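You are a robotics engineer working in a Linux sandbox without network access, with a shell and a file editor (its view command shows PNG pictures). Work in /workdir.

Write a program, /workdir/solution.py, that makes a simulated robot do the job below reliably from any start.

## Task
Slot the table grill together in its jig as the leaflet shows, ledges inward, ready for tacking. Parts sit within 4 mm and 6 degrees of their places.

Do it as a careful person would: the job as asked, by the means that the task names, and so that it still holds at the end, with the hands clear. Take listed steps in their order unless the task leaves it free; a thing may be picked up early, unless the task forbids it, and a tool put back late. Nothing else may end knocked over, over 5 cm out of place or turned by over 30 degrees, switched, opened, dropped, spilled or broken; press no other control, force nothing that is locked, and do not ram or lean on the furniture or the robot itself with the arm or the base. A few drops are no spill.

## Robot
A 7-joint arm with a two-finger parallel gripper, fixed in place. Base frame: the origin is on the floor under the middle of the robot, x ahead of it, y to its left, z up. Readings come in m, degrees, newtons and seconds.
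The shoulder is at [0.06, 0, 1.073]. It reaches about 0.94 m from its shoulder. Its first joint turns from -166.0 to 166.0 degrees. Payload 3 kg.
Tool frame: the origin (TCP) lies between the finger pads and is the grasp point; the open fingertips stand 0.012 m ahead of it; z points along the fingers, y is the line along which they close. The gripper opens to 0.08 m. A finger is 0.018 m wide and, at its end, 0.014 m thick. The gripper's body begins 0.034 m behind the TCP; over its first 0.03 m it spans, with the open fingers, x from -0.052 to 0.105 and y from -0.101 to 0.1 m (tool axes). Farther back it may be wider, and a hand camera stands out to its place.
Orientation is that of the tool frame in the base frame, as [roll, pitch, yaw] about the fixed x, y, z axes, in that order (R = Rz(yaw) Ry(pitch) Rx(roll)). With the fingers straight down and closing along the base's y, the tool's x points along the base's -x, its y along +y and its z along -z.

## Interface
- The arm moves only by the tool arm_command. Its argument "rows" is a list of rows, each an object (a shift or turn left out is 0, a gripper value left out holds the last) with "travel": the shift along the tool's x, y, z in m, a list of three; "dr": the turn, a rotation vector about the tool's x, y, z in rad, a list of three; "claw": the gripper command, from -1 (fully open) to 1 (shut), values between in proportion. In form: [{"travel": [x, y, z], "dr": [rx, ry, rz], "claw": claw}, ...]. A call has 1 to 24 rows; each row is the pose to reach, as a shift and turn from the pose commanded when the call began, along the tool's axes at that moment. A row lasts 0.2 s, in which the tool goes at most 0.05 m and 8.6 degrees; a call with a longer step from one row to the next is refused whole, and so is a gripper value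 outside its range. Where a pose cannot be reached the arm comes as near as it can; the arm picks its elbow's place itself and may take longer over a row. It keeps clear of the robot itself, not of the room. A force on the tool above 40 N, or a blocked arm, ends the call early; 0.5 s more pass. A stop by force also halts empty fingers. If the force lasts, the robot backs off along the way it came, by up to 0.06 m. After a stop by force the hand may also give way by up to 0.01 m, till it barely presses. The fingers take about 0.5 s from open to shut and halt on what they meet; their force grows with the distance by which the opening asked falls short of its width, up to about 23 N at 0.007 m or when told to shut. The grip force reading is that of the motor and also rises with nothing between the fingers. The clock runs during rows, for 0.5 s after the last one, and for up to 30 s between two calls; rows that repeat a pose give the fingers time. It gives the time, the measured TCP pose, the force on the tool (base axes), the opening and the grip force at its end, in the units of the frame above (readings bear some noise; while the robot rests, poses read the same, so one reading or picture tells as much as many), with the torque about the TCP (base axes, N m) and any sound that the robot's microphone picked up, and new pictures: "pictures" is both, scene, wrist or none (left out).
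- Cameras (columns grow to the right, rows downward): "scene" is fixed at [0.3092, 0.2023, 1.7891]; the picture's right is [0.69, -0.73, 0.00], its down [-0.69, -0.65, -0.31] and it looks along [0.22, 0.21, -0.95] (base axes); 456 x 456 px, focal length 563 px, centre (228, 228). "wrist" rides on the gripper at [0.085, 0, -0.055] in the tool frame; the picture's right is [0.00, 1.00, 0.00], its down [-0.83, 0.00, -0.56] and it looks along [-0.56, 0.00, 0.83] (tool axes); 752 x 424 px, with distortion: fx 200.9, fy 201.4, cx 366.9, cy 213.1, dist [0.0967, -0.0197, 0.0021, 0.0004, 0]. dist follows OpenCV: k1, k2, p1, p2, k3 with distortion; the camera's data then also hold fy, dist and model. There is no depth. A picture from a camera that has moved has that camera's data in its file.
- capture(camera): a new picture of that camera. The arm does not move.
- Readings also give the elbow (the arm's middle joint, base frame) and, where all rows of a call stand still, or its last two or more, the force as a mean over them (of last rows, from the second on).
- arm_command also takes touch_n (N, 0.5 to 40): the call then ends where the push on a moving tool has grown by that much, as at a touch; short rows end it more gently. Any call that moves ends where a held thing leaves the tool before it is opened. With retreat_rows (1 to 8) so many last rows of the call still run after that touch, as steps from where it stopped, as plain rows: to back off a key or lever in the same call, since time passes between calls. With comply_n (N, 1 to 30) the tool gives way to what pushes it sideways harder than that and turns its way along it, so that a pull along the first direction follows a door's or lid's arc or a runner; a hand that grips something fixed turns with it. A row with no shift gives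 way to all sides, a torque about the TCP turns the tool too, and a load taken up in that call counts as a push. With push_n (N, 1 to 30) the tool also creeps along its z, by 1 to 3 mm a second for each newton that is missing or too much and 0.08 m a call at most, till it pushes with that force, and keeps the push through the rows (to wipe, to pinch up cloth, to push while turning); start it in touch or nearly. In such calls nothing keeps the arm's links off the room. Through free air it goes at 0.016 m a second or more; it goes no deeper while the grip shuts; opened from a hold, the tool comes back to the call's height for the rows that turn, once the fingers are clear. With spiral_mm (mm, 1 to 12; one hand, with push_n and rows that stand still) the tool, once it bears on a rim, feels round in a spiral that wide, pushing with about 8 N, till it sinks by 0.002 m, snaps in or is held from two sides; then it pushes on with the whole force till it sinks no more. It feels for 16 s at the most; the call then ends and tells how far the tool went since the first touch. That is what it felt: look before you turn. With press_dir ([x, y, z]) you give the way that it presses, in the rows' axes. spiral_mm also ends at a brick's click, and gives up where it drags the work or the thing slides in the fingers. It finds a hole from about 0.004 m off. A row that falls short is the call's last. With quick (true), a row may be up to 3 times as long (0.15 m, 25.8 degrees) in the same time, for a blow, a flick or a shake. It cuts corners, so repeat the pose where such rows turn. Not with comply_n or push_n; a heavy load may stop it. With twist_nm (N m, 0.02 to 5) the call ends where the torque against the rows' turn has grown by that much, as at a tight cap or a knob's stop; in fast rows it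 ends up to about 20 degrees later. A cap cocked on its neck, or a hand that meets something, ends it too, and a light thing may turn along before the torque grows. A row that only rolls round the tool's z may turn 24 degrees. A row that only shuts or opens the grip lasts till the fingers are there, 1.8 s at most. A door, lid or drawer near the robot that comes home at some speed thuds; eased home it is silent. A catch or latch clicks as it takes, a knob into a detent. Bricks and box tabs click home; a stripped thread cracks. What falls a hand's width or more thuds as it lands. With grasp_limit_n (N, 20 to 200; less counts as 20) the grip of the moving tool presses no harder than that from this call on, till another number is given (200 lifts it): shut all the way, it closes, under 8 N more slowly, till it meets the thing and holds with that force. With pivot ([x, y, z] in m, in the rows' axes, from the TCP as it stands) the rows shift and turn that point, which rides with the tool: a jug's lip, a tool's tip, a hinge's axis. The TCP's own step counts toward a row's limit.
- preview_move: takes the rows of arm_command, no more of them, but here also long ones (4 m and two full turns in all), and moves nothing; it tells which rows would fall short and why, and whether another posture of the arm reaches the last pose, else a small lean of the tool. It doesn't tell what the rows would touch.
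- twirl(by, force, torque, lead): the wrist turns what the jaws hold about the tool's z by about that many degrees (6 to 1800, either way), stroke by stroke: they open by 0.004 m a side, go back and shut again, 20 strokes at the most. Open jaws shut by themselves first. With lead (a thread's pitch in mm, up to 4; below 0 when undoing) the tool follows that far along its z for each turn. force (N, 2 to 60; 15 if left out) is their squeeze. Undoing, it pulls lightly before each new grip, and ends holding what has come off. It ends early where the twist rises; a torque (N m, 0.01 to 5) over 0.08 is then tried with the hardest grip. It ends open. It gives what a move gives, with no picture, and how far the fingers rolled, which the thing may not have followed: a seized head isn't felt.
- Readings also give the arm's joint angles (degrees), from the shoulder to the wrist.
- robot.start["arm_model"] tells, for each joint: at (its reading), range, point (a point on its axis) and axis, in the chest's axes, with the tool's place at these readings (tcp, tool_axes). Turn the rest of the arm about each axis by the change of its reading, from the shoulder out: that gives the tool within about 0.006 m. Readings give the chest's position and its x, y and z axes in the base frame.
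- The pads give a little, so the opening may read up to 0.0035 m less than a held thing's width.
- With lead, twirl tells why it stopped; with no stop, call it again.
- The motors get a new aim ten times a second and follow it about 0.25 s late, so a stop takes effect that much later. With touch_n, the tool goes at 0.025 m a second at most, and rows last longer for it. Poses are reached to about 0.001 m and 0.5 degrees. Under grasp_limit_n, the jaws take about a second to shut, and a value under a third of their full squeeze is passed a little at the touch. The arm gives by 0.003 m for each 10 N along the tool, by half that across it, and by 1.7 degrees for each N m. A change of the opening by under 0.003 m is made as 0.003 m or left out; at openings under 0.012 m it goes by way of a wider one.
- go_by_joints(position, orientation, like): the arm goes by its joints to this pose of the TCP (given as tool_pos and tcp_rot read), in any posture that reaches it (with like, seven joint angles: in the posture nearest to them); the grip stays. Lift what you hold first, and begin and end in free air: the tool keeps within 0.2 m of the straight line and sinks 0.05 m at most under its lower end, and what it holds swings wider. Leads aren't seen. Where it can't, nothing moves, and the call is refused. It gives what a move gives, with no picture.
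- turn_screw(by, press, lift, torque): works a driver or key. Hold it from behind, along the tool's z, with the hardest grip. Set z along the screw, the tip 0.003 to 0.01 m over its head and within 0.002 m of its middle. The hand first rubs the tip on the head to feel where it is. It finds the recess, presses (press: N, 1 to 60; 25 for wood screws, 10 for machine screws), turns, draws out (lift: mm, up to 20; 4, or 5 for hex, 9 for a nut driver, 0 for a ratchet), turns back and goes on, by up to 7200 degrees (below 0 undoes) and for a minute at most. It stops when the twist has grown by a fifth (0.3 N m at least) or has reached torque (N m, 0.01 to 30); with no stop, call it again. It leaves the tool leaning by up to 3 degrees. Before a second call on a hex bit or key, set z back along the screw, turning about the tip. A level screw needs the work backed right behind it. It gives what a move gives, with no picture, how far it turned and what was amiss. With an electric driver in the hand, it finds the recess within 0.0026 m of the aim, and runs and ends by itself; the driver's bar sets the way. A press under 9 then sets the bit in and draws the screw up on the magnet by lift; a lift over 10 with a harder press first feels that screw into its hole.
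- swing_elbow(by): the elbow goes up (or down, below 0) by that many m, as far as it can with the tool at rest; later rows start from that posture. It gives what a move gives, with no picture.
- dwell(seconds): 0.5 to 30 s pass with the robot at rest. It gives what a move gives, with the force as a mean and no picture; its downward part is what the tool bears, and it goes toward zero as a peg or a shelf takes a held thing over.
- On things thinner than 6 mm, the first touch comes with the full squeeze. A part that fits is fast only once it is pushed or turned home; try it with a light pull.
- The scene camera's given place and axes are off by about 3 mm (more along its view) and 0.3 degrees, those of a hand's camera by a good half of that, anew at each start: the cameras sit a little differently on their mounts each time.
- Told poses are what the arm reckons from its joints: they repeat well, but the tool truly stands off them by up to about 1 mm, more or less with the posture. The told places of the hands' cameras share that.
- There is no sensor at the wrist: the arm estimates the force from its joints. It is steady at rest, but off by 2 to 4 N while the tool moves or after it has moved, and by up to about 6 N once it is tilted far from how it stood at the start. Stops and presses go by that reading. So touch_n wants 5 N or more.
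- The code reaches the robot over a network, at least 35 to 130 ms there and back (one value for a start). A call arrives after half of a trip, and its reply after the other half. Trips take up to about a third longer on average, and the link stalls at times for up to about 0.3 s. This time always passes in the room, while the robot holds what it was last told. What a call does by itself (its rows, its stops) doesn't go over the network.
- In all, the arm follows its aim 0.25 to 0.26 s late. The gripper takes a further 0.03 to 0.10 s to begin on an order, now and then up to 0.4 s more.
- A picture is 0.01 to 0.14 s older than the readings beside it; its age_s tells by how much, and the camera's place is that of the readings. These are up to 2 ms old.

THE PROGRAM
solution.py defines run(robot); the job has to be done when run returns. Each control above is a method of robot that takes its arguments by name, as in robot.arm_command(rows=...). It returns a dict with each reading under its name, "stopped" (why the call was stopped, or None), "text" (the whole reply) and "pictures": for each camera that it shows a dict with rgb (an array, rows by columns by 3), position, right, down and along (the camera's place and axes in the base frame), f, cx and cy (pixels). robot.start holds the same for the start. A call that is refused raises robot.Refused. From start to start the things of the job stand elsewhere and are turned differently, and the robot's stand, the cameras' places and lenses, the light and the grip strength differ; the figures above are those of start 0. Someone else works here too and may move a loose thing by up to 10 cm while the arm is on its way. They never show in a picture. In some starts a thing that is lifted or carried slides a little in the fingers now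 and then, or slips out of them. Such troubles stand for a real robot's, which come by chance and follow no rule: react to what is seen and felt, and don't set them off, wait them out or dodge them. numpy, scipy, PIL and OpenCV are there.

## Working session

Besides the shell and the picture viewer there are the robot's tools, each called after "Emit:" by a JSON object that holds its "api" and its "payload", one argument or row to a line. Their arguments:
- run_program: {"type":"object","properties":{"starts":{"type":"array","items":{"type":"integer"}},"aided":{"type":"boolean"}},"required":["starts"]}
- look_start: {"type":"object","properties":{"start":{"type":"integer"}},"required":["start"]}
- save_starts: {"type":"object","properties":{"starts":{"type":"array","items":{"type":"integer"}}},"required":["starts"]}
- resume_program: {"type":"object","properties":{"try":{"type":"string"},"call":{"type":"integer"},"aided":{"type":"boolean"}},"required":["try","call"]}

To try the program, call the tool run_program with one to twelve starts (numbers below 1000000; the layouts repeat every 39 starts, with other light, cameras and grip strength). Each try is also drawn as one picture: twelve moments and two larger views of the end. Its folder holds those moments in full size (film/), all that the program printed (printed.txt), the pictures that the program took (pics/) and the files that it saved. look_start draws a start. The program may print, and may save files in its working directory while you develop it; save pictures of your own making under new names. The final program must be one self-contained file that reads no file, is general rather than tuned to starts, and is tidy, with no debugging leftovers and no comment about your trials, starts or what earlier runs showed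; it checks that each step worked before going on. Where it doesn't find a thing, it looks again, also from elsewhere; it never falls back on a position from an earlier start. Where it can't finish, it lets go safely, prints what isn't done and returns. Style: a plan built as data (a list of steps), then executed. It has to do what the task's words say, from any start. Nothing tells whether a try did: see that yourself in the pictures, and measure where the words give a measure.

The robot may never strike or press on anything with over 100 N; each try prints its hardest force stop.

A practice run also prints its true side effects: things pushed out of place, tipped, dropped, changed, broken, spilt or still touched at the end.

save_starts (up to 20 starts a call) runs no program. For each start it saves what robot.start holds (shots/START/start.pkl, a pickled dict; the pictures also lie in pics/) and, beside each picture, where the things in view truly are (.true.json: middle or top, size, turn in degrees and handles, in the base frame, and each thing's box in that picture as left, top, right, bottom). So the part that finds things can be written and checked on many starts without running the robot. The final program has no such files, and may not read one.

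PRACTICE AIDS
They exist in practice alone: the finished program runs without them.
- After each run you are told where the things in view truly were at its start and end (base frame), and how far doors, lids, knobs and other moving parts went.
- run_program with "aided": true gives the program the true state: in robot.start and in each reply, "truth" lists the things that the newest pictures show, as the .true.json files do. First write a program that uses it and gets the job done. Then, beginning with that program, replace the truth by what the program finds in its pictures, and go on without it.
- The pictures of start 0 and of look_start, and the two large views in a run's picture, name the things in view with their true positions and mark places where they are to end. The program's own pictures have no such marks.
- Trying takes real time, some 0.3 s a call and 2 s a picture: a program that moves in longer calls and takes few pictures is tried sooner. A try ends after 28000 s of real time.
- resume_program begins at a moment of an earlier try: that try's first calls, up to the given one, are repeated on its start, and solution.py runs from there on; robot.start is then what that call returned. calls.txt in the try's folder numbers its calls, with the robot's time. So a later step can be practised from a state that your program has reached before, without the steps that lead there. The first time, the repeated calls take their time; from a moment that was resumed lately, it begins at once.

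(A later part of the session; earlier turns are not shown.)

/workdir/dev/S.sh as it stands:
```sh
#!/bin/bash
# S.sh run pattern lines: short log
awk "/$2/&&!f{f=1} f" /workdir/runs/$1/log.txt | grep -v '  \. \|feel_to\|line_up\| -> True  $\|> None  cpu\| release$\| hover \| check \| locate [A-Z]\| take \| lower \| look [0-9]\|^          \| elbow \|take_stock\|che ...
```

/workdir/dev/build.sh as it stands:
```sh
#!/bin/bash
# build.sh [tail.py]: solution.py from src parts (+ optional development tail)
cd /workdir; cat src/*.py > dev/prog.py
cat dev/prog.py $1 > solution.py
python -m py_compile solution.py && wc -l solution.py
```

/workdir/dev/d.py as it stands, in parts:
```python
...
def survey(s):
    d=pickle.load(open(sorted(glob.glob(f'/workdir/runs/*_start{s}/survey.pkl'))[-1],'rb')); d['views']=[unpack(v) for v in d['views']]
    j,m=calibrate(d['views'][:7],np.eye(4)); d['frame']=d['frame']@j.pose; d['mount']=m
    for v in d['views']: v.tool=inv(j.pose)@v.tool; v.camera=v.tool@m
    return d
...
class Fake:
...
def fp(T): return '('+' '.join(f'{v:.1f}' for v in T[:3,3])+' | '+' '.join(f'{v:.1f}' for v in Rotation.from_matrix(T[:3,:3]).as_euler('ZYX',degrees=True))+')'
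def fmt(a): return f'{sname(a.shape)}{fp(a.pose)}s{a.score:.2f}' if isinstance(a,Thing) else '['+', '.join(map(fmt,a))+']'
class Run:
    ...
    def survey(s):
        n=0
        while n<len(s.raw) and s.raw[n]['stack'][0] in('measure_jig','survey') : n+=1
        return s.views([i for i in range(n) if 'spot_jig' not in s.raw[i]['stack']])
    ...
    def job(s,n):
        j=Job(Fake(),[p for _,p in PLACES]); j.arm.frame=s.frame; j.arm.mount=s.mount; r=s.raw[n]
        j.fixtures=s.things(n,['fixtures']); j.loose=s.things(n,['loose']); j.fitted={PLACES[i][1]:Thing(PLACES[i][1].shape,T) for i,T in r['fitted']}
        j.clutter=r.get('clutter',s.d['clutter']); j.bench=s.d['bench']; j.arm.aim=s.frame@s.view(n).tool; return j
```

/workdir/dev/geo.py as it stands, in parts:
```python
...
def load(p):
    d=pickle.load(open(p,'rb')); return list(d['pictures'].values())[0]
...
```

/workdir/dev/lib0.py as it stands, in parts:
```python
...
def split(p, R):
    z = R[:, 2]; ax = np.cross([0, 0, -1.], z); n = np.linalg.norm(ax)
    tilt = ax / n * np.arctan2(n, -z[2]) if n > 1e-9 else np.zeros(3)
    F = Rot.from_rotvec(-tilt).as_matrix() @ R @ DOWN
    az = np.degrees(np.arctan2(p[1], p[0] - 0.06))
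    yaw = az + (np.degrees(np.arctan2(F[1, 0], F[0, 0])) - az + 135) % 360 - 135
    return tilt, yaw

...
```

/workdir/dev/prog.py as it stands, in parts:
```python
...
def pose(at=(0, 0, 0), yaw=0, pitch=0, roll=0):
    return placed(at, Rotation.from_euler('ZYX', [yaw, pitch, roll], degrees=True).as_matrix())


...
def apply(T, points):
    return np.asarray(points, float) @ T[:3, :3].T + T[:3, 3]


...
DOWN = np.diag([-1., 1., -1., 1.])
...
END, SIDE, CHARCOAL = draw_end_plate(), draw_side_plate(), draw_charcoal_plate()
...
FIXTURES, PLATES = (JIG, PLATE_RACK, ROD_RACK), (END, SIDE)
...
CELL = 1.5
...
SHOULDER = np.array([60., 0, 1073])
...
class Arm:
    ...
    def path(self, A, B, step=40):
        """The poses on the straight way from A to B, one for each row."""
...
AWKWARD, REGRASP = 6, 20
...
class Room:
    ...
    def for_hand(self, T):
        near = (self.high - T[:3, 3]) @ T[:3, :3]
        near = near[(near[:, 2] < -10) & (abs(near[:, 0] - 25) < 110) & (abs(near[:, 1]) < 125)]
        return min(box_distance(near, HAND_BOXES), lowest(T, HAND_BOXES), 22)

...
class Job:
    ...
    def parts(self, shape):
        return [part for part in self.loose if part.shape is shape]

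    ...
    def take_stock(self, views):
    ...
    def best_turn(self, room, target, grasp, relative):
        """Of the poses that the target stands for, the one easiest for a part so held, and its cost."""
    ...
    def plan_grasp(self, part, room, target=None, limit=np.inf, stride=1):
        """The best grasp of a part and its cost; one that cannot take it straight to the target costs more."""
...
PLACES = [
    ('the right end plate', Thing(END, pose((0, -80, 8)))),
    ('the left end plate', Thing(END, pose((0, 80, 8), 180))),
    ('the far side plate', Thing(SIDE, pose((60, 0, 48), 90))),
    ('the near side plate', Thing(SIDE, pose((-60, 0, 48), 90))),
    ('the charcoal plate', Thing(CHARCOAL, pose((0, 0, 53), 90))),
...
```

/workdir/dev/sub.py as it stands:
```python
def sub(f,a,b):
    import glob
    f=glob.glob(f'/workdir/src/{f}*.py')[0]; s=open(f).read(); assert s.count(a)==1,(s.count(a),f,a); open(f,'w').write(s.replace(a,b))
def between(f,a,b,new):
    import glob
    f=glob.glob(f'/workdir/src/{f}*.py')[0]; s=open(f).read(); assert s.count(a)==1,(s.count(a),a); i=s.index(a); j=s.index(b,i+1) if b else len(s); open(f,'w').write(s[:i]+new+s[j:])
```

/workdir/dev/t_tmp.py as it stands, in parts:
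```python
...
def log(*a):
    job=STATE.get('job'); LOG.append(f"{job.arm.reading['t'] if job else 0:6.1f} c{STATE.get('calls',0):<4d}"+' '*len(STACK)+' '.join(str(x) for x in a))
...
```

```bash
cd /workdir; grep -n "def clutter" -A48 src/30_find.py; grep -n "LEVELS" src/30_find.py; sed -n 278,292p src/60_job.py; ls runs/027_start62 runs/027_start62/film; grep -i leaflet -r shots/23/*.true.json shots/23/pics/*.true.json 2>/dev/null | head -3
```

```text
248:    def clutter(self, bench, levels):
249-        """Points on whatever else stands on the bench; levels pairs heights to look at with heights to assume."""
250-        filled, heights = depth_in(bench, self.cells) > 6, np.zeros(self.cells.shape[:2])
251-        for rack in (thing for thing in self.known if thing.shape is PLATE_RACK):
252-            filled &= depth_in(footprint(rack.cloud), self.cells) < -20
253-        for level, top in levels:
254-            bare, other = self.sightings(level)
255-            filled &= ~bare & (other | (level > 20))
256-            cores = cv2.morphologyEx(filled.astype(np.uint8), cv2.MORPH_OPEN, np.ones((5, 5)))
257-            filled &= cv2.dilate(cores, np.ones((5, 5) if level < 20 else (1, 1))) > 0
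258-            heights[filled] = top
259-        for outline in cv2.findContours(np.uint8(heights > 40), cv2.RETR_EXTERNAL, cv2.CHAIN_APPROX_SIMPLE)[0]:
260-            if CELL * np.ptp(outline[:, 0, 0]) > CARD_WIDTH:
261-                card = cv2.fillConvexPoly(np.zeros(heights.shape, np.uint8), cv2.convexHull(outline), 1) > 0
262-                heights[card] = CARD_SLOPE * CELL * np.cumsum(card, 0)[card] + 15
263-        points = [lifted(self.cells[::2, ::2][heights[::2, ::2] > 0], 'xy', 12)]
264-        for level in (4, 12, *range(21, 270, 8)):
265-            solid = (heights >= level).astype(np.uint8)
266-            rim = self.cells[solid > cv2.erode(solid, np.ones((3, 3)))]
267-            points.append(lifted(rim[::1 if level < 25 else 3], 'xy', level))
268-        return np.vstack(points)
269-
270-    def sweep(self, feature, respond, heights, turns, least, apart, most):
271-        """Poses at which respond(), tried at all these heights and turns, peaks above least."""
272-        shape = self.cells.shape[:2]
273-        size = int(np.hypot(*shape))
274-        best, found = np.zeros(shape, np.float32), np.zeros((*shape, 2))
275-        for height in heights:
276-            layer = feature(self.layer(height))
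277-            for turn in turns:
278-                warp = cv2.getRotationMatrix2D((shape[1] / 2, shape[0] / 2), -turn, 1)
279-                warp[:, 2] += (size - shape[1]) / 2, (size - shape[0]) / 2
280-                response = cv2.warpAffine(respond(cv2.warpAffine(layer, warp, (size, size))), warp, shape[::-1],
281-                                          flags=cv2.INTER_LINEAR | cv2.WARP_INVERSE_MAP)
282-                found[response > best] = height, turn
283-                best = np.maximum(best, response)
284-        poses = []
285-        while best.max() > least and len(poses) < most:
286-            cell = np.unravel_index(np.argmax(best), shape)
287-            poses.append(pose(np.r_[self.cells[cell], found[cell][0]], found[cell][1]))
288-            best[(abs((self.cells - self.cells[cell]) @ poses[-1][:2, :2]) < apart).all(2)] = 0
289-        return poses
290-
291-    def nearest(self, T, count=5):
292-        return nearest_views(self.views, T[:3, 3], count)
293-
294-    def settle(self, guesses, steps, spread):
295-        """The best fit around these guesses, marked down where bare wood shows through steel."""
296-        views = self.nearest(guesses[0].pose)
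35:LOW_LEVELS = [(2, 0), (8, 22)]
36:ALL_LEVELS = LOW_LEVELS + [(36, 46), (50, 62), (85, 270)]
    def plan_grasp(self, part, room, target=None, limit=np.inf, stride=1):
        """The best grasp of a part and its cost; one that cannot take it straight to the target costs more."""
        kind, best, least = KINDS[part.shape], None, limit
        for cost, grasp in itertools.islice(kind.ranked(part.pose), 0, None, stride):
            if cost >= least:
                break
            T = part.pose @ grasp.pose
            cost += REGRASP * kind.regrasps(grasp)
            if cost < least:
                cost += self.fit_cost(room, T, grasp.opening) + tried_before(T, self.failed_grasps)
            if target and cost < least:
                cost += min(self.best_turn(room, target, grasp, grasp.grip)[1] / 4, 8)
            if cost < least:
                best, least = grasp, cost
        return best, least
runs/027_start62:
calls.txt
film
film.png
log.txt
pics
printed.txt
solution.py
views.pkl

runs/027_start62/film:
00_0s.png
01_21s.png
02_45s.png
03_69s.png
04_128s.png
05_217s.png
06_272s.png
07_337s.png
08_396s.png
09_502s.png
10_591s.png
11_733s.png
```

```bash
cd /workdir/dev; cat > a_.py <<'EOF'
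import json,glob,numpy as np
for s in range(39):
    fs=glob.glob(f'/workdir/shots/{s}/**/*scene*.true.json',recursive=True)
    if not fs: continue
    t=json.load(open(fs[0])); 
    if isinstance(t,dict): t=t.get('things',t)
    d={x['name']:x for x in t}
    jig=[x for x in t if 'jig' in x['name']]; lf=[x for x in t if 'leaflet' in x['name']]
    if jig and lf:
        j,l=jig[0],lf[0]; c=lambda x:np.array(x.get('centre',x.get('top')))
        a=np.radians(j.get('yaw',0)); R=np.array([[np.cos(a),np.sin(a)],[-np.sin(a),np.cos(a)]])
        print(s,np.round(R@(c(l)-c(j))[:2]*1000),round(c(l)[2]*1000-800),j.get('yaw'),l.get('yaw'),l.get('size'),l.get('tilt'), np.round(c(j),3))
    else: print(s,[x['name'] for x in t if 'jig' in x['name'] or 'leaf' in x['name']])
EOF
python a_.py
```

```text
0 []
1 []
2 []
3 []
4 []
5 []
6 []
7 ['leaflet']
8 []
9 []
10 []
11 []
12 []
13 []
14 ['leaflet']
15 []
16 ['leaflet']
17 []
18 []
19 []
20 []
21 []
22 []
23 []
24 []
25 []
26 []
27 []
28 []
29 []
30 []
31 []
32 []
33 []
34 []
35 []
36 []
37 []
38 []
```

```bash
cd /workdir/dev; grep -n "CARD_" ../src/*.py; cat > a_.py <<'EOF'
from d import *
for name in sorted(glob.glob('/workdir/runs/02[4567]_*')):
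    n=os.path.basename(name)
    try: r=Run(n)
    except Exception as e: print(n,e); continue
    lf=None
    for v in r.raw:
        for t in v.get('truth') or []:
            if t['name']=='leaflet': lf=t
        if lf: break
    j=r.job(len(r.survey())+2) if len(r.raw)>len(r.survey())+2 else None
    c=j.clutter; s=''
    for z in (45,85,125,165):
        m=(abs(c[:,2]-z)<5)&(abs(c[:,1])<110)&(c[:,0]>90)
        s+=f' z{z}:{c[m,0].min() if m.any() else 0:.0f}'
    if lf: 
        T=inv(r.frame)@pose(np.array(lf['centre'])*1000,lf.get('yaw',0)); print(n,fp(T),lf.get('size'),lf.get('tilt'),s)
    else: print(n,'none',s)
EOF
python a_.py
```

```text
../src/30_find.py:34:CARD_SLOPE, CARD_WIDTH = 2.8, 250
../src/30_find.py:260:            if CELL * np.ptp(outline[:, 0, 0]) > CARD_WIDTH:
../src/30_find.py:262:                heights[card] = CARD_SLOPE * CELL * np.cumsum(card, 0)[card] + 15
024_start20 (313.2 88.3 134.8 | -87.0 0.0 0.0) [0.42, 0.193, 0.265] 0  z45:226 z85:239 z125:254 z165:268
025_start25 (314.6 17.9 133.2 | -90.0 0.0 -0.0) [0.42, 0.193, 0.265] 0  z45:230 z85:244 z125:258 z165:272
025_start27 (318.9 -3.7 133.1 | -86.1 0.0 0.0) [0.42, 0.193, 0.265] 0  z45:227 z85:240 z125:256 z165:269
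025_start28 (243.1 121.2 133.4 | -86.2 -0.0 -0.0) [0.42, 0.193, 0.265] 0  z45:160 z85:173 z125:188 z165:202
025_start29 (290.6 -109.1 131.9 | -86.1 -0.0 0.0) [0.42, 0.193, 0.265] 0  z45:194 z85:208 z125:222 z165:236
025_start30 (334.5 -79.7 135.6 | -90.9 0.0 -0.0) [0.42, 0.193, 0.265] 0  z45:251 z85:264 z125:0 z165:0
025_start31 (324.9 20.9 133.2 | -89.0 0.0 0.0) [0.42, 0.193, 0.265] 0  z45:238 z85:251 z125:266 z165:0
025_start37 (328.3 35.9 134.1 | -93.1 0.0 0.0) [0.42, 0.193, 0.265] 0  z45:238 z85:251 z125:266 z165:0
025_start7 (292.8 -47.3 133.0 | -97.0 0.0 -0.0) [0.42, 0.193, 0.265] 0  z45:202 z85:215 z125:230 z165:244
026_start32 (282.2 50.3 136.5 | -85.6 -0.0 -0.0) [0.42, 0.193, 0.265] 0  z45:194 z85:208 z125:222 z165:236
026_start33 (313.6 43.6 133.5 | -94.0 0.0 -0.0) [0.42, 0.193, 0.265] 0  z45:221 z85:233 z125:250 z165:263
026_start34 (331.9 17.2 131.7 | -90.0 0.0 -0.0) [0.42, 0.193, 0.265] 0  z45:248 z85:262 z125:0 z165:0
026_start40 (305.2 -110.3 133.7 | -83.1 0.0 0.0) [0.42, 0.193, 0.265] 0  z45:198 z85:212 z125:227 z165:240
026_start41 (313.2 -136.4 134.2 | -90.1 0.0 0.0) [0.42, 0.193, 0.265] 0  z45:228 z85:242 z125:257 z165:270
026_start42 (299.0 10.3 133.9 | -97.1 0.0 -0.0) [0.42, 0.193, 0.265] 0  z45:202 z85:215 z125:230 z165:244
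026_start49 (298.2 -123.6 133.6 | -88.1 0.0 0.0) [0.42, 0.193, 0.265] 0  z45:208 z85:221 z125:236 z165:250
026_start54 (324.1 3.7 132.6 | -93.0 0.0 0.0) [0.42, 0.193, 0.265] 0  z45:233 z85:246 z125:262 z165:0
026_start55 (217.3 110.3 133.9 | -88.0 0.0 0.0) [0.42, 0.193, 0.265] 0  z45:132 z85:146 z125:161 z165:174
026_start77 (291.2 102.8 133.3 | -84.0 -0.0 0.0) [0.42, 0.193, 0.265] 0  z45:206 z85:220 z125:234 z165:248
027_start56 (300.3 -78.2 134.2 | -100.1 0.0 0.0) [0.42, 0.193, 0.265] 0  z45:208 z85:221 z125:236 z165:250
027_start57 (275.2 -131.8 134.0 | -90.9 0.0 0.0) [0.42, 0.193, 0.265] 0  z45:190 z85:203 z125:218 z165:232
027_start58 (301.5 90.8 134.0 | -82.2 -0.0 0.0) [0.42, 0.193, 0.265] 0  z45:214 z85:227 z125:242 z165:256
027_start59 (312.0 88.0 133.0 | -87.0 0.0 -0.0) [0.42, 0.193, 0.265] 0  z45:227 z85:240 z125:256 z165:269
027_start60 (332.0 -22.7 133.5 | -90.1 -0.0 0.0) [0.42, 0.193, 0.265] 0  z45:246 z85:260 z125:0 z165:0
027_start62 (211.5 33.2 133.5 | -89.2 0.0 -0.0) [0.42, 0.193, 0.265] 0  z45:126 z85:140 z125:155 z165:168
027_start65 (264.6 70.2 133.6 | -97.1 -0.0 0.0) [0.42, 0.193, 0.265] 0  z45:158 z85:172 z125:186 z165:203
```

View /workdir/runs/027_start62/film/05_217s.png

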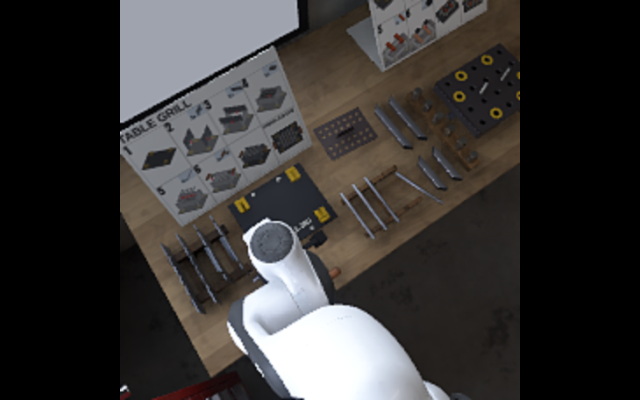

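```bash
cd /workdir/dev; cat > a_.py <<'EOF'
from sub import *
sub('30',"CARD_SLOPE * CELL * np.cumsum(card, 0)[card] + 15","CARD_SLOPE * CELL * np.cumsum(card, 0)[card] + 3")
sub('60',"cost += min(self.best_turn(room, target, grasp, grasp.grip)[1] / 4, 8)","cost += min(self.best_turn(room, target, grasp, grasp.grip)[1] / 4, REGRASP if part.shape in PLATES else 8)")
EOF
python a_.py; ./build.sh; cat > b_.py <<'EOF'
from d import *
for name in ('027_start62','026_start55'):
    r=Run(name); j=Job(Fake(),[p for _,p in PLACES]); j.arm.frame=r.frame; j.arm.mount=r.mount; j.take_stock(r.survey())
    c=j.clutter; s=''
    for z in (45,85,125,165):
        m=(abs(c[:,2]-z)<5)&(abs(c[:,1])<110)&(c[:,0]>90); s+=f' z{z}:{c[m,0].min() if m.any() else 0:.0f}'
    print(s)
    pl=[p for _,p in PLACES]
    for p in pl[:2]: j.fitted[p]=p
    j.loose=[t for t in j.loose if t.shape is not END]
    for part in j.parts(SIDE):
        room=j.room(part); t=time.time(); g,c=j.plan_grasp(part,room,pl[2]); 
        T,cc=j.best_turn(room,pl[2],g,g.grip)
        print(fmt(part),fp(g.pose@DOWN),round(g.cost,1),round(c,1),cc,T is not None and room.for_hand(T@inv(g.grip)),round(time.time()-t,1))
EOF
python b_.py; ./S.sh 027_start56 'fit HANDLE' 70
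```

```text
2226 solution.py
 z45:131 z85:144 z125:160 z165:173
SIDE(-19.9 297.5 6.4 | -0.1 -0.1 0.2)s0.50 (-14.0 0.0 57.3 | 0.0 0.0 0.0) 6.0 7.1 4.5 3.5 0.5
SIDE(-19.8 253.8 6.2 | -0.1 -0.2 -0.5)s0.37 (-14.0 0.0 57.3 | 180.0 0.0 0.0) 6.0 7.1 4.5 3.5 0.2
 z45:137 z85:150 z125:166 z165:179
SIDE(-20.1 296.7 6.8 | -0.1 -0.0 -0.1)s0.48 (0.0 0.0 44.0 | 0.0 0.0 0.0) 0.0 0.8 3.0 6.5 0.0
SIDE(-19.9 253.5 6.7 | -0.1 -0.1 -0.5)s0.37 (0.0 0.0 44.0 | 0.0 0.0 0.0) 0.0 0.8 3.0 6.5 0.0
829 pick HANDLE(-157 133 0 | 113 0 -0)s0.44 G(19 0 14 | 0 0 0) o40 w25 a0 c0.0
842 put HANDLE(0 -80 89 | -90 0 0)s0.00 24 None
853 read_grip -> None HANDLE(19 0 13 | 179 2 -180)s0.64 true-seen [0 0. 0.6] tilt 1 
878 pick HANDLE(-188 24 0 | 72 0 0)s0.49 G(19 0 14 | 0 -10 0) o40 w25 a0 c0.7
895 pick !! the fingers missed the handle
897 STOP r 1: the force on the tool passed its limit at 40 N (the readings are from after the stop) tool(-182 43 15 | 71 -9 -0) F [2.2, -0.2, 0.5] gap
897 locate !! Bumped the arm was stopped (r 1: the force on the tool passed its limit at 40 N (the readings are from after the stop); the commanded po
955 strays HANDLE [-188 24.1] [HANDLE(-192 104 25 | 80 1 -179)s0.32, HANDLE(-250 215 157 | 178 85 -92)s0.31]
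990 pick HANDLE(-191 104 0 | 80 0 0)s0.32 G(46 0 18 | 0 20 0) o80 w70 a0 c7.3
1006 put HANDLE(0 80 89 | 90 0 0)s0.00 24 None
1010 STOP tool(-6 125 160 | 89 20 0) F [0.9, 0.0, -0.3] gap 79 ['heard: thud']
1010 DROP ['HANDLE', 1] (-26 83 145 | 90 0 0)
1082 strays HANDLE [-6 79.2] [HANDLE(-128 96 3 | 51 -2 -7)s0.49, HANDLE(-130 97 27 | 51 -1 173)s0.44]
1118 push HANDLE(-130 97 26 | 50 -2 175)s0.49 (-98 131 43 | 90 20 180) [-60. 0. 0.] True
1165 strays HANDLE [-171 117.1] [HANDLE(-188 91 7 | 53 10 8)s0.35, HANDLE(-187 209 134 | 118 33 16)s0.28]
1165 pick HANDLE(-183 92 25 | 53 3 -179)s0.49 G(19 0 9 | 0 0 180) o40 w25 a0 c0.0
1185 put HANDLE(0 80 89 | 90 0 0)s0.00 24 None
1185 put -> False 
1185 set_down (-200 0 24 | -90 0 180) HANDLE(-200 0 24 | -90 0 180)s0.00 12 3
1211 strays HANDLE [-200. -28.6] [HANDLE(-198 0 25 | -89 -5 -179)s0.39, HANDLE(-198 -5 1 | -89 -10 -0)s0.32]
1211 pick HANDLE(-198 0 27 | -89 3 179)s0.00 G(48 0 3 | 0 -30 180) o80 w70 a0 c7.4
1229 put HANDLE(0 80 89 | 90 0 0)s0.00 24 None
1229 put -> False 
1229 set_down (-138 -20 10 | 0 -80 180) HANDLE(-140 -20 6 | 180 -90 0)s0.00 12 3
1254 strays HANDLE [-128 -20. ] [HANDLE(-92 -12 20 | -163 -54 165)s0.60, HANDLE(-113 -14 7 | -165 -58 -11)s0.53]
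1254 pick HANDLE(-92 -12 20 | -163 -54 165)s0.00 G(52 0 12 | 0 80 0) o80 w70 a0 c7.3
1272 put HANDLE(0 80 89 | 90 0 0)s0.00 24 None
1280 set_down (-200 0 3 | -90 -30 0) HANDLE(-200 0 0 | -90 0 0)s0.00 12 3
1287 set_down !! the arm does not reach that far
1287 lay_aside !! the arm does not reach that far
1287 set_down (-200 0 3 | -90 -30 0) HANDLE(-200 0 0 | -90 0 0)s0.00 12 3
1290 set_down !! the arm does not reach that far
1290 lay_aside !! the arm does not reach that far
1290 set_down (-200 0 3 | -90 -30 0) HANDLE(-200 0 0 | -90 0 0)s0.00 12 3
1295 set_down !! the arm does not reach that far
1295 lay_aside !! the arm does not reach that far
1295 set_down (-200 0 3 | -90 -30 0) HANDLE(-200 0 0 | -90 0 0)s0.00 12 3
1298 set_down !! the arm does not reach that far
1298 lay_aside !! the arm does not reach that far
1298 set_down (-200 0 3 | -90 -30 0) HANDLE(-200 0 0 | -90 0 0)s0.00 12 3
1301 set_down !! the arm does not reach that far
1301 lay_aside !! the arm does not reach that far
1301 set_down (-200 0 3 | -90 -30 0) HANDLE(-200 0 0 | -90 0 0)s0.00 12 3
1304 set_down !! the arm does not reach that far
1304 lay_aside !! the arm does not reach that far
1304 set_down (-200 0 3 | -90 -30 0) HANDLE(-200 0 0 | -90 0 0)s0.00 12 3
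1307 set_down !! the arm does not reach that far
1307 lay_aside !! the arm does not reach that far
1307 set_down (-200 0 3 | -90 -30 0) HANDLE(-200 0 0 | -90 0 0)s0.00 12 3
1311 set_down !! the arm does not reach that far
1311 lay_aside !! the arm does not reach that far
1311 withdraw
1322 withdraw !! the arm does not reach that far
```

```bash
cd /workdir/dev; awk '$1>=876 && $1<=903' ../runs/027_start56/log.txt | cut -c1-230; echo; awk '$1>=1252 && $1<=1296' ../runs/027_start56/log.txt | cut -c1-200; python -c "
from d import *
r=Run('027_start56'); print(fp(r.frame), apply(inv(r.frame),SHOULDER))"
```

```text
 877.6 c365       . 17 tool(-126.5 35.3 143.8 | 179.8 0.3 0.2) F [1.5, -0.3, 0.6] gap 80.1 0.1N J [49, -35, -80, 159, -56, 43, -160]
 878.5 c366    look 106 tool(-126.6 35.3 143.7 | 179.7 0.2 0.1) gap 80.1
 878.5 c366   pick HANDLE(-188.8 24.1 0.0 | 72.2 0.0 0.0)s0.49 G(19.5 0.0 14.5 | 0.0 -10.0 0.0) o40 w25 a0 c0.7
 881.4 c367    elbow [49.9, -35.3, -80.9, 159.1, -56.9, 42.9, -160.6] -> [21.4, -13.0, -46.5, 162.8, -21.2, 27.9, -185.2] None tool(-127.4 34.8 143.8 | 179.7 -0.1 0.3) lag 1.3
 887.3 c368       . 24 tool(-173.1 39.7 140.6 | 72.2 -9.6 -0.2) F [2.5, 1.2, 0.8] gap 39.9 0.1N J [7, -19, -38, 170, -5, 26, -97]
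 889.5 c369       . 6 tool(-182.2 42.7 45.6 | 71.9 -9.6 -0.0) F [-0.1, -0.4, 1.0] gap 39.9 0.2N J [41, 16, -53, 162, 75, 23, -155]
 890.4 c370       . 1 tool(-182.9 42.2 46.5 | 71.8 -9.6 -0.0) F [0.4, 0.2, 1.0] gap 39.9 0.0N J [41, 16, -53, 162, 74, 23, -155]
 892.9 c371       . 9 tool(-183.2 42.7 14.9 | 71.9 -9.6 -0.0) F [1.7, 1.3, 1.2] gap 39.9 0.2N J [35, 25, -45, 158, 88, 27, -165]
 894.1 c372       . 2 tool(-183.2 42.7 14.9 | 71.9 -9.6 -0.0) F [1.6, 1.0, 0.5] gap 0.0 32.8N J [35, 25, -45, 158, 88, 27, -165]
 895.3 c373       . 2 tool(-183.2 42.7 14.9 | 71.9 -9.6 -0.0) F [1.0, 0.2, 0.3] gap 39.9 0.0N J [35, 25, -45, 158, 88, 27, -165]
 895.3 c373   pick !! Trouble the fingers missed the handle
 895.3 c373  take !! Trouble the fingers missed the handle
 895.3 c373 fit !! Trouble the fingers missed the handle
 895.3 c373 fit HANDLE(0.0 80.0 89.0 | 90.0 0.0 0.0)s0.00
 895.3 c373  take HANDLE(-188.8 24.1 0.0 | 72.2 0.0 0.0)s0.49 HANDLE(0.0 80.0 89.0 | 90.0 0.0 0.0)s0.00
 895.3 c373   locate HANDLE(-188.8 24.1 0.0 | 72.2 0.0 0.0)s0.49
 897.1 c374       STOP stopped in row 1: the force on the tool passed its limit at 40 N (the readings are from after the stop) tool(-182.4 43.7 15.3 | 71.9 -9.6 -0.0) F [2.2, -0.2, 0.5] gap 39.9 []
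 897.1 c374   locate !! Bumped the arm was stopped (stopped in row 1: the force on the tool passed its limit at 40 N (the readings are from after the stop); the commanded pose is now the measured one)
 897.1 c374  take !! Bumped the arm was stopped (stopped in row 1: the force on the tool passed its limit at 40 N (the readings are from after the stop); the commanded pose is now the measured one)
 897.1 c374 fit !! Bumped the arm was stopped (stopped in row 1: the force on the tool passed its limit at 40 N (the readings are from after the stop); the commanded pose is now the measured one)
 897.1 c374 survey
 897.1 c374  check_grill
 898.9 c375      . 5 tool(-183.0 43.4 134.2 | 71.9 -9.6 -0.0) F [-0.3, -1.2, -0.3] gap 39.9 0.0N J [92, 39, -106, 166, 67, 52, -145]
 900.8 c376   elbow [92.8, 39.8, -106.3, 166.5, 67.6, 52.9, -145.8] -> [129.4, 17.7, -148.7, 170.2, 38.2, 31.2, -126.5] None tool(-182.7 43.1 134.6 | 71.9 -9.6 -0.0) lag 0.8

1253.9 c513       . 6 tool(-128.5 35.3 144.8 | 0.1 0.1 -0.2) F [0.4, -2.3, 0.6] gap 79.6 0.1N J [102, 19, -115, 161, 34, 31, -45]
1254.7 c514    look 148 tool(-128.5 35.0 144.8 | 0.3 0.1 -0.0) gap 79.6
1254.7 c514    strays HANDLE [-128.5  -20. ] [HANDLE(-92.5 -12.5 20.5 | -163.0 -54.6 165.9)s0.60, HANDLE(-113.3 -14.5 7.1 | -165.8 -58.2 -11.8)s0.53, HANDLE(-113.9 -19.9 9.0 | 154.8 -85.9 -155.3)s0.46
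1254.7 c514   locate -> None  cpu 8
1254.7 c514   plan_push HANDLE(-92.5 -12.5 20.5 | -163.0 -54.6 165.9)s0.00 room 10.14
1254.7 c514   pick HANDLE(-92.5 -12.5 20.5 | -163.0 -54.6 165.9)s0.00 G(52.2 0.0 12.4 | 0.0 80.0 0.0) o80 w70 a0 c7.3
1263.8 c515    elbow [102.2, 19.3, -115.1, 161.8, 34.7, 31.5, -45.0] -> [110.0, 15.7, -124.3, 162.5, 26.8, 29.3, -39.5] None tool(-128.6 35.2 144.7 | 0.2 0.2 -0.1) lag 0.4
1266.7 c516       . 11 tool(-131.3 -25.8 87.9 | -2.2 -43.9 10.9) F [-1.0, 1.0, 0.8] gap 79.6 0.1N J [102, -8, -139, 157, 114, 31, -151]
1269.0 c517       . 8 tool(-131.5 -21.4 59.0 | -2.3 -43.8 10.9) F [-1.4, 0.2, 1.7] gap 79.6 0.1N J [102, -16, -141, 154, 119, 29, -161]
1271.2 c518       . 8 tool(-131.6 -21.3 53.5 | -2.3 -43.8 11.0) F [-1.2, 1.4, 1.9] gap 79.6 0.0N J [102, -17, -141, 154, 120, 29, -162]
1272.4 c519       . 2 tool(-131.5 -21.4 53.5 | -1.9 -43.8 11.0) F [-1.5, 1.3, 2.1] gap 70.4 41.9N J [102, -17, -141, 154, 119, 29, -162]
1272.4 c519  take -> None  cpu 8
1272.4 c519  put HANDLE(0.0 80.0 89.0 | 90.0 0.0 0.0)s0.00 24 None
1272.4 c519   hover HANDLE(0.0 80.0 89.0 | 90.0 0.0 0.0)s0.00 24
1278.2 c520       . 24 tool(-101.8 13.6 194.3 | 45.2 19.9 -41.8) F [2.0, 1.7, -2.5] gap 70.4 42.3N J [78, 27, -67, 152, 110, -20, -150]
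1280.4 c521       . 20 tool(-88.7 28.1 177.0 | 54.4 58.3 -38.1) F [1.7, 0.2, -1.4] gap 70.4 41.7N J [71, 59, -59, 131, 151, -32, -208]
1280.4 c521   hover !! Trouble the arm does not reach that far
1280.4 c521  put !! Trouble the arm does not reach that far
1280.4 c521 fit !! Trouble the arm does not reach that far
1280.4 c521 lay_aside
1280.4 c521  set_down (-200.0 0.8 3.0 | -90.0 -30.0 0.0) HANDLE(-200.0 0.0 0.0 | -90.0 0.0 0.0)s0.00 12 3
1287.1 c522      . 24 tool(-108.3 17.3 192.5 | 6.4 -3.4 -17.0) F [-0.1, 0.0, -0.2] gap 70.4 41.8N J [32, 10, -44, 132, 164, -32, -185]
1287.1 c522  set_down !! Trouble the arm does not reach that far
1287.1 c522 lay_aside !! Trouble the arm does not reach that far
1287.1 c522 lay_aside
1287.1 c522  set_down (-200.0 0.8 3.0 | -90.0 -30.0 0.0) HANDLE(-200.0 0.0 0.0 | -90.0 0.0 0.0)s0.00 12 3
1290.7 c523      . 24 tool(-112.0 15.8 190.2 | 1.7 -5.6 -13.6) F [1.0, -0.3, -0.2] gap 70.4 42.3N J [14, 7, -28, 133, 164, -32, -182]
1290.7 c523  set_down !! Trouble the arm does not reach that far
1290.7 c523 lay_aside !! Trouble the arm does not reach that far
1290.7 c523 lay_aside
1290.7 c523  set_down (-200.0 0.8 3.0 | -90.0 -30.0 0.0) HANDLE(-200.0 0.0 0.0 | -90.0 0.0 0.0)s0.00 12 3
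1295.0 c524      . 24 tool(-115.2 14.2 186.9 | -3.2 -6.6 -9.9) F [1.4, 1.0, 0.6] gap 70.4 41.8N J [-13, 6, -1, 132, 164, -32, -179]
1295.0 c524  set_down !! Trouble the arm does not reach that far
1295.0 c524 lay_aside !! Trouble the arm does not reach that far
1295.0 c524 lay_aside
1295.0 c524  set_down (-200.0 0.8 3.0 | -90.0 -30.0 0.0) HANDLE(-200.0 0.0 0.0 | -90.0 0.0 0.0)s0.00 12 3
(524.5 -160.4 738.8 | 0.1 0.0 -0.0) [-464.19  161.49  334.09]
```

```bash
cd /workdir/dev; for f in ../runs/02[3-7]_*/log.txt; do grep -B4 -A0 "passed its limit" $f | grep -v 'look \|take\|locate\|fit ' | sed "s#^#$(basename $(dirname $f)) #; s/stopped in //; s/the force on the tool passed its limit at 40 N (the readings are from after the stop)/40N/; s/  */ /g" | grep -v Bumped| cut -c1-170; done | head -70; cat > a_.py <<'EOF'
import re,glob,numpy as np
for f in sorted(glob.glob('/workdir/runs/02[5-7]_*/log.txt')):
    J=np.array([eval(m) for m in re.findall(r'N J (\[.*?\])',open(f).read())])
    print(f.split('/')[3],J.min(0),J.max(0),(J[:,5]<5).sum())
EOF
python a_.py
```

```text
025_start28 316.6 c88 push ROD(116.6 -48.1 13.3 | 98.5 -0.3 0.0)s1.00 (116.8 -49.4 30.4 | 180.0 0.0 180.0) [ -0. -60. 0.] True
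025_start28 338.0 c89 . 10 tool(117.5 -49.3 52.7 | -0.2 0.0 -0.0) F [-2.5, 1.2, -2.1] gap 0.0 29.1N J [1, 59, -19, 70, 20, 53, -21]
025_start28 339.7 c90 . 6 tool(117.3 -49.0 33.6 | -0.1 0.0 -0.0) F [-1.6, 0.6, -0.3] gap 0.0 29.0N J [0, 61, -18, 69, 21, 52, -21]
025_start28 341.9 c91 . 8 tool(117.8 -48.8 28.7 | -0.1 0.0 -0.0) F [-1.0, 0.3, 0.6] gap 0.0 28.5N J [0, 62, -18, 69, 21, 51, -21]
025_start28 343.5 c92 STOP row 6: 40N tool(119.2 -65.8 22.2 | -0.1 -0.3 0.1) F [-1.9, 0.3, -0.2] gap 0.0 []
025_start30 795.4 c349 . 24 tool(-186.2 92.8 133.9 | -58.3 -8.3 -3.6) F [-0.1, -1.3, -1.4] gap 39.9 0.1N J [43, 6, 11, 145, -20, 30, 86]
025_start30 797.8 c350 . 9 tool(-179.1 93.7 44.9 | -81.5 -10.2 -0.0) F [-0.5, -0.8, 0.7] gap 39.9 0.1N J [58, 21, -4, 141, -27, 19, 117]
025_start30 798.5 c351 . 1 tool(-179.0 95.6 46.4 | -81.5 -10.2 0.1) F [0.8, -1.2, 0.8] gap 39.9 0.1N J [58, 21, -3, 141, -27, 19, 117]
025_start30 800.9 c352 . 9 tool(-179.0 95.1 16.0 | -81.5 -10.3 0.1) F [1.3, -1.6, 2.4] gap 39.6 0.0N J [73, 27, -16, 141, -12, 13, 107]
025_start30 801.6 c353 STOP row 1: 40N tool(-179.4 95.4 16.0 | -81.5 -10.3 0.1) F [2.0, -0.7, -0.7] gap 25.2 []
026_start32 640.0 c279 . 11 tool(-130.4 -23.4 145.3 | -179.9 0.1 -0.2) F [-1.2, -0.8, 1.5] gap 79.8 0.1N J [65, -10, -11, 164, -4, 25, -167]
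026_start32 640.7 c280 pick HANDLE(-163.6 -76.6 0.4 | 119.2 -0.2 0.0)s0.50 G(19.5 0.0 14.5 | 0.0 10.0 0.0) o40 w25 a0 c0.7
026_start32 648.6 c281 . 24 tool(-173.2 -59.9 46.8 | 119.1 9.6 -0.3) F [-1.0, 2.9, 0.3] gap 39.8 0.0N J [48, 10, -9, 162, -78, 6, -45]
026_start32 651.1 c282 STOP row 9: 40N tool(-173.3 -59.7 16.9 | 119.0 9.5 -0.3) F [-1.9, 2.3, 0.5] gap 39.8 []
027_start56 897.1 c374 STOP row 1: 40N tool(-182.4 43.7 15.3 | 71.9 -9.6 -0.0) F [2.2, -0.2, 0.5] gap 39.9 []
027_start58 1149.2 c528 push HANDLE(-48.0 -184.4 0.3 | 68.5 -0.1 0.0)s0.13 (-13.0 -151.3 34.3 | -90.0 0.0 180.0) [30. 0. 0.] True
027_start58 1154.8 c529 . 11 tool(-13.4 -151.4 57.3 | 89.9 -0.2 -0.1) F [-0.5, 1.3, -1.4] gap 0.0 19.3N J [-39, 38, 10, 107, -11, 35, -112]
027_start58 1156.6 c530 . 6 tool(-12.5 -151.9 38.2 | 89.8 -0.2 -0.1) F [-1.5, 1.4, 0.4] gap 0.0 19.8N J [-39, 40, 10, 106, -11, 33, -112]
027_start58 1159.0 c531 STOP row 9: touch tool(-12.7 -151.9 35.2 | 89.8 -0.2 -0.1) F [-1.7, 1.6, 0.3] gap 0.0 []
027_start58 1160.6 c532 STOP row 6: 40N tool(5.3 -152.6 35.0 | 89.7 -0.2 -0.0) F [0.1, 0.3, -1.0] gap 0.0 []
025_start25 [  21  -17  -70   59  -39   -2 -182] [138  61  44 167  61  72 117] 6
025_start27 [ -28  -18  -67   55  -22    4 -197] [ 53  58   8 170  50  80  96] 2
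025_start28 [ -41   -6  -46   45  -36    9 -203] [ 36  74  22 158  45  85  85] 0
025_start29 [ -37   10  -31   47  -34   12 -183] [ 23  72  27 135  37  77  76] 0
025_start30 [   1   -2  -36   58  -29    7 -197] [ 89  66  34 155  43  78 117] 0
025_start31 [ -40  -12  -54   56  -42   -6 -193] [ 30  55  18 164  46  77 105] 4
025_start37 [ -50  -13  -44   49  -37    4 -200] [ 20  70  32 166  41  78  62] 2
025_start7 [   0    0  -27   54  -38    0 -184] [ 81  69  34 150  36  74 108] 5
026_start32 [  -7  -20  -28  103  -96    3 -198] [ 83  37  63 172  41  56 103] 5
026_start33 [ -56  -16  -57   55  -40    1 -192] [ 47  55  55 170  40  78  72] 2
026_start34 [ -39  -12  -48   56  -33    4 -190] [ 53  58  26 165  44  78  91] 2
026_start40 [  18    1  -53   52  -28   12 -184] [ 97  61  28 149  44  73  84] 0
026_start41 [ -26  -32 -151   67  -80    3 -198] [121  59  13 168  66  70  89] 4
026_start42 [ -51  -16  -62   72  -43    1 -198] [ 53  51  19 169  38  70  86] 2
026_start49 [  12   -5  -42   48  -33  -11 -203] [ 94  59  28 157  39  82  96] 5
026_start54 [  24    3  -47   48  -27   12 -184] [ 96  66  23 147  43  82 114] 0
026_start55 [  31  -70 -131  108 -101   -7 -180] [163  41  13 172  47  74  99] 11
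026_start77 [   6    7  -18   46  -34   12 -178] [ 64  74  36 142  35  81  90] 0
027_start56 [ -64  -51 -145   70  -56  -32 -208] [142  59  47 172 164  76  96] 22
027_start57 [  11    0  -46   55  -37   12 -201] [ 98  55  33 151  52  78  92] 0
027_start58 [ -82  -12  -36   44  -48   -3 -203] [ 16  76  58 164  60 122  92] 3
027_start59 [ -68  -21  -47   48  -54   21 -201] [ 35  67  55 163  70  78  80] 0
027_start60 [ -44  -16  -68   49  -38   14 -207] [ 54  64  23 165 104  75  65] 0
027_start62 [ -51  -13  -24   73  -47    6 -179] [ 14  43  38 164  66  70  79] 0
027_start65 [ -23   -1  -44   63  -55  -12 -203] [ 97  61  50 153  78  76  96] 9
```

```bash
cd /workdir/dev; grep -c "does not reach" ../runs/0[12]*/printed.txt | grep -v ':0'; grep -h "" ../runs/02[5-7]*/printed.txt | sed 's/^[^:]*: //' | cut -c1-50 | grep -v '^time' | sort | uniq -c | sort -rn | head -20; ./S.sh 027_start59 'DROP..?.HANDLE' 22; ./S.sh 027_start60 'DROP..?.ROD' 60
```

```text
../runs/014_start3/printed.txt:3
../runs/020_start1/printed.txt:1
../runs/022_start16/printed.txt:1
../runs/027_start56/printed.txt:9
     18 The grill is slotted together.
     17 dropped on purpose
     14 no rod was found
     12 there is no place to look from
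     10 the part slipped out of the fingers
      9 the arm does not reach that far
      4 there is no room to grasp the rod
      4 the fingers met something on their way down
      3 the fingers missed the handle
      3 solution.py:2026: RuntimeWarning: invalid value en
      3 ENOUGH
      3   cost += self.plan_grasp(Thing(shape, F @ rest.po
      2 solution.py:2258: UserWarning: Gimbal lock detecte
      2 log(name,*map(fmt,a),*(f'{x}={fmt(y)}' for x,y in 
      1 the fingers missed the rod
      1 the arm was stopped (stopped in row 1: the force o
      1 fit the left handle
      1 fit the far side plate, fit the near side plate, f
      1 fit rod 5, fit the right handle, fit the left hand
      1 empty the hand, fit the left handle, check the gri
764 DROP ['HANDLE', 0] (-111 -15 135 | -75 -1 0)
824 strays HANDLE [-105 -18.3] [HANDLE(-106 -88 7 | -128 8 3)s0.44, HANDLE(-109 -90 30 | -129 7 -174)s0.30]
854 pick HANDLE(-106 -87 8 | -127 10 0)s0.44 G(19 0 14 | 180 -10 -4) o40 w25 a0 c1.8
862 put HANDLE(0 -80 89 | -90 0 0)s0.00 24 None
869 read_grip -> None HANDLE(-16 0 18 | 0 11 178)s0.36 true-seen [ 1 0 -0.3] tilt 5 
887 pick HANDLE(-177 175 0 | 18 0 -0)s0.63 G(19 0 14 | 0 10 0) o40 w25 a0 c0.7
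898 pick !! the fingers missed the handle
904 strays HANDLE [-149 184.8] []
916 pick HANDLE(-167 255 0 | 46 0 -0)s0.63 G(19 0 14 | 0 10 0) o40 w25 a0 c0.7
925 put HANDLE(0 80 89 | 90 0 0)s0.00 24 None
929 DROP ['HANDLE', 1] (-86 175 70 | 90 0 0)
995 strays HANDLE [-69 158. ] [HANDLE(-249 262 138 | 95 43 94)s0.34, HANDLE(-253 280 123 | 90 34 89)s0.32]
1026 strays HANDLE [-282 287.7] []
1026 locate !! there is no place to look from
1026 locate !! there is no place to look from
1026 locate !! there is no place to look from
1026 locate !! there is no place to look from
1026 locate !! there is no place to look from
1026 locate !! there is no place to look from
1026 locate !! there is no place to look from
1026 locate !! there is no place to look from
1026 locate !! there is no place to look from
503 DROP ['ROD', 1] (-75 -127 137 | 0 0 0)
564 strays ROD [ -70. -120.3] [ROD(-76 -128 5 | 179 0 0)s1.00, ROD(-76 -128 5 | 179 0 0)s1.00]
603 pick ROD(-125 -274 20 | 0 0 0)s1.00 G(0 0 2 | 0 0 3) o22 w9 a0 c0.6
611 put ROD(0 -28 109 | 0 0 0)s0.00 10 None
616 read_grip -> None ROD(0 0 2 | -180 0 -180)s0.00 true-seen [0 0 -0.4] tilt 0 
636 pick ROD(116 -335 5 | 164 0 0)s1.00 G(13 0 9 | 0 10 0) o22 w9 a0 c2.0
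654 put ROD(0 0 109 | 0 0 0)s0.00 10 None
656 STOP r 4: the held thing left the tool tool(103 -332 67 | 165 10 0) F [0.7, 1.1, 0.9] gap 0 []
725 strays ROD [ 116 -335.7] [ROD(116 -333 5 | -16 0 -0)s1.00, ROD(116 -333 5 | 163 0 0)s1.00]
762 pick ROD(116 -333 5 | 163 0 0)s1.00 G(12 0 9 | 0 0 0) o22 w9 a0 c2.9
778 put ROD(0 0 109 | 0 0 0)s0.00 10 None
788 read_grip -> None ROD(13 0 8 | -180 0 -180)s0.00 true-seen [0 0 -0.2] tilt 22 
807 pick ROD(-225 -115 5 | 90 0 0)s1.00 G(-13 0 9 | 180 10 0) o22 w9 a0 c2.1
818 put ROD(0 28 109 | 0 0 0)s0.00 10 None
827 read_grip -> None ROD(11 0 10 | 0 -9 180)s0.00 true-seen [0. 0 1.4] tilt 2 
845 pick ROD(-76 -128 5 | 0 0 -0)s1.00 G(-39 0 10 | 0 -20 0) o22 w9 a0 c5.3
860 put ROD(0 56 109 | 0 0 0)s0.00 10 None
870 DROP ['ROD', 4] (-74 -32 180 | 180 0 0)
936 strays ROD [-61. -15.1] [ROD(-245 -93 126 | 89 0 0)s0.22, ROD(-246 -72 124 | -94 -1 0)s0.21]
936 strays ROD (-10, -90) [ROD(-248 182 94 | -94 -4 0)s0.16, ROD(-246 155 96 | -89 -4 0)s0.14]
1034 strays ROD [-61. -15.1] [ROD(-245 -67 126 | -89 -2 0)s0.21, ROD(-246 -75 126 | 86 -1 -0)s0.21]
1034 strays ROD (-10, -90) [ROD(-246 124 123 | 86 -7 0)s0.23, ROD(220 -205 130 | 93 -1 0)s0.10]
1130 strays ROD [-61. -15.1] [ROD(-245 -60 125 | 87 0 0)s0.21, ROD(-244 -94 126 | -88 -1 0)s0.21]
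1130 strays ROD (-10, -90) [ROD(-243 149 145 | 85 0 -0)s0.28, ROD(-246 163 93 | -91 1 0)s0.16]
1226 strays ROD [-61. -15.1] [ROD(-246 -74 124 | 86 -1 0)s0.21, ROD(-243 -94 126 | -87 -1 0)s0.21]
1226 strays ROD (-10, -90) [ROD(-243 143 145 | 85 0 -0)s0.28, ROD(-248 178 92 | -94 -2 0)s0.18]
1322 strays ROD [-61. -15.1] [ROD(-243 -94 126 | -87 -3 0)s0.22, ROD(-244 -93 124 | 90 0 -0)s0.20]
1322 strays ROD (-10, -90) [ROD(-243 145 139 | 86 0 0)s0.29, ROD(-131 360 8 | -177 2 0)s0.08]
1418 strays ROD [-61. -15.1] [ROD(-242 -39 136 | 82 -7 0)s0.26, ROD(-243 -42 135 | 86 -5 0)s0.23]
1418 strays ROD (-10, -90) [ROD(-248 179 93 | -93 -2 0)s0.16, ROD(-245 153 95 | -88 -2 0)s0.13]
1515 strays ROD [-61. -15.1] [ROD(-245 -92 125 | 90 0 0)s0.21, ROD(-247 -93 126 | 86 0 0)s0.21]
1515 strays ROD (-10, -90) [ROD(-242 145 152 | -92 -8 0)s0.26, ROD(-242 151 144 | 88 0 0)s0.25]
1609 strays ROD [-61. -15.1] [ROD(-246 -76 125 | 86 -1 0)s0.21, ROD(-245 -93 124 | 88 -1 -0)s0.21]
1609 strays ROD (-10, -90) [ROD(-247 188 93 | -94 0 0)s0.19, ROD(-247 184 94 | -94 0 0)s0.18]
1705 strays ROD [-61. -15.1] [ROD(-246 -74 125 | -94 1 0)s0.21, ROD(-244 -97 127 | 90 -4 0)s0.21]
1705 strays ROD (-10, -90) [ROD(-243 144 135 | 86 -4 0)s0.26, ROD(-245 212 88 | -94 -5 0)s0.22]
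1800 strays ROD [-61. -15.1] [ROD(-246 -77 125 | 86 -2 0)s0.21, ROD(-246 -76 127 | -93 0 -0)s0.21]
1800 strays ROD (-10, -90) [ROD(-242 160 145 | 85 0 0)s0.25, ROD(-247 181 92 | 83 -8 -0)s0.16]
1896 strays ROD [-61. -15.1] [ROD(-244 -47 135 | 86 -4 0)s0.21, ROD(-245 -78 137 | -93 -5 0)s0.21]
1896 strays ROD (-10, -90) [ROD(-247 178 92 | -93 -3 0)s0.16, ROD(-246 179 94 | -89 1 0)s0.14]
1992 strays ROD [-61. -15.1] [ROD(-243 -124 132 | -87 -3 0)s0.23, ROD(-244 -44 136 | 88 -5 0)s0.22]
1992 strays ROD (-10, -90) [ROD(-242 166 145 | 89 -1 0)s0.27, ROD(-247 186 94 | -94 0 0)s0.20]
2088 strays ROD [-61. -15.1] [ROD(-245 -92 126 | 90 0 0)s0.21, ROD(-245 -59 125 | -89 0 0)s0.21]
2088 strays ROD (-10, -90) [ROD(-244 140 139 | 84 -3 0)s0.28, ROD(-243 140 145 | -93 -3 0)s0.28]
2183 strays ROD [-61. -15.1] [ROD(-247 -95 124 | 87 -1 0)s0.21, ROD(-246 -93 125 | 87 -1 -0)s0.20]
2183 strays ROD (-10, -90) [ROD(-244 134 138 | 84 -3 0)s0.28, ROD(-130 358 5 | -179 0 0)s0.10]
2183 withdraw
```

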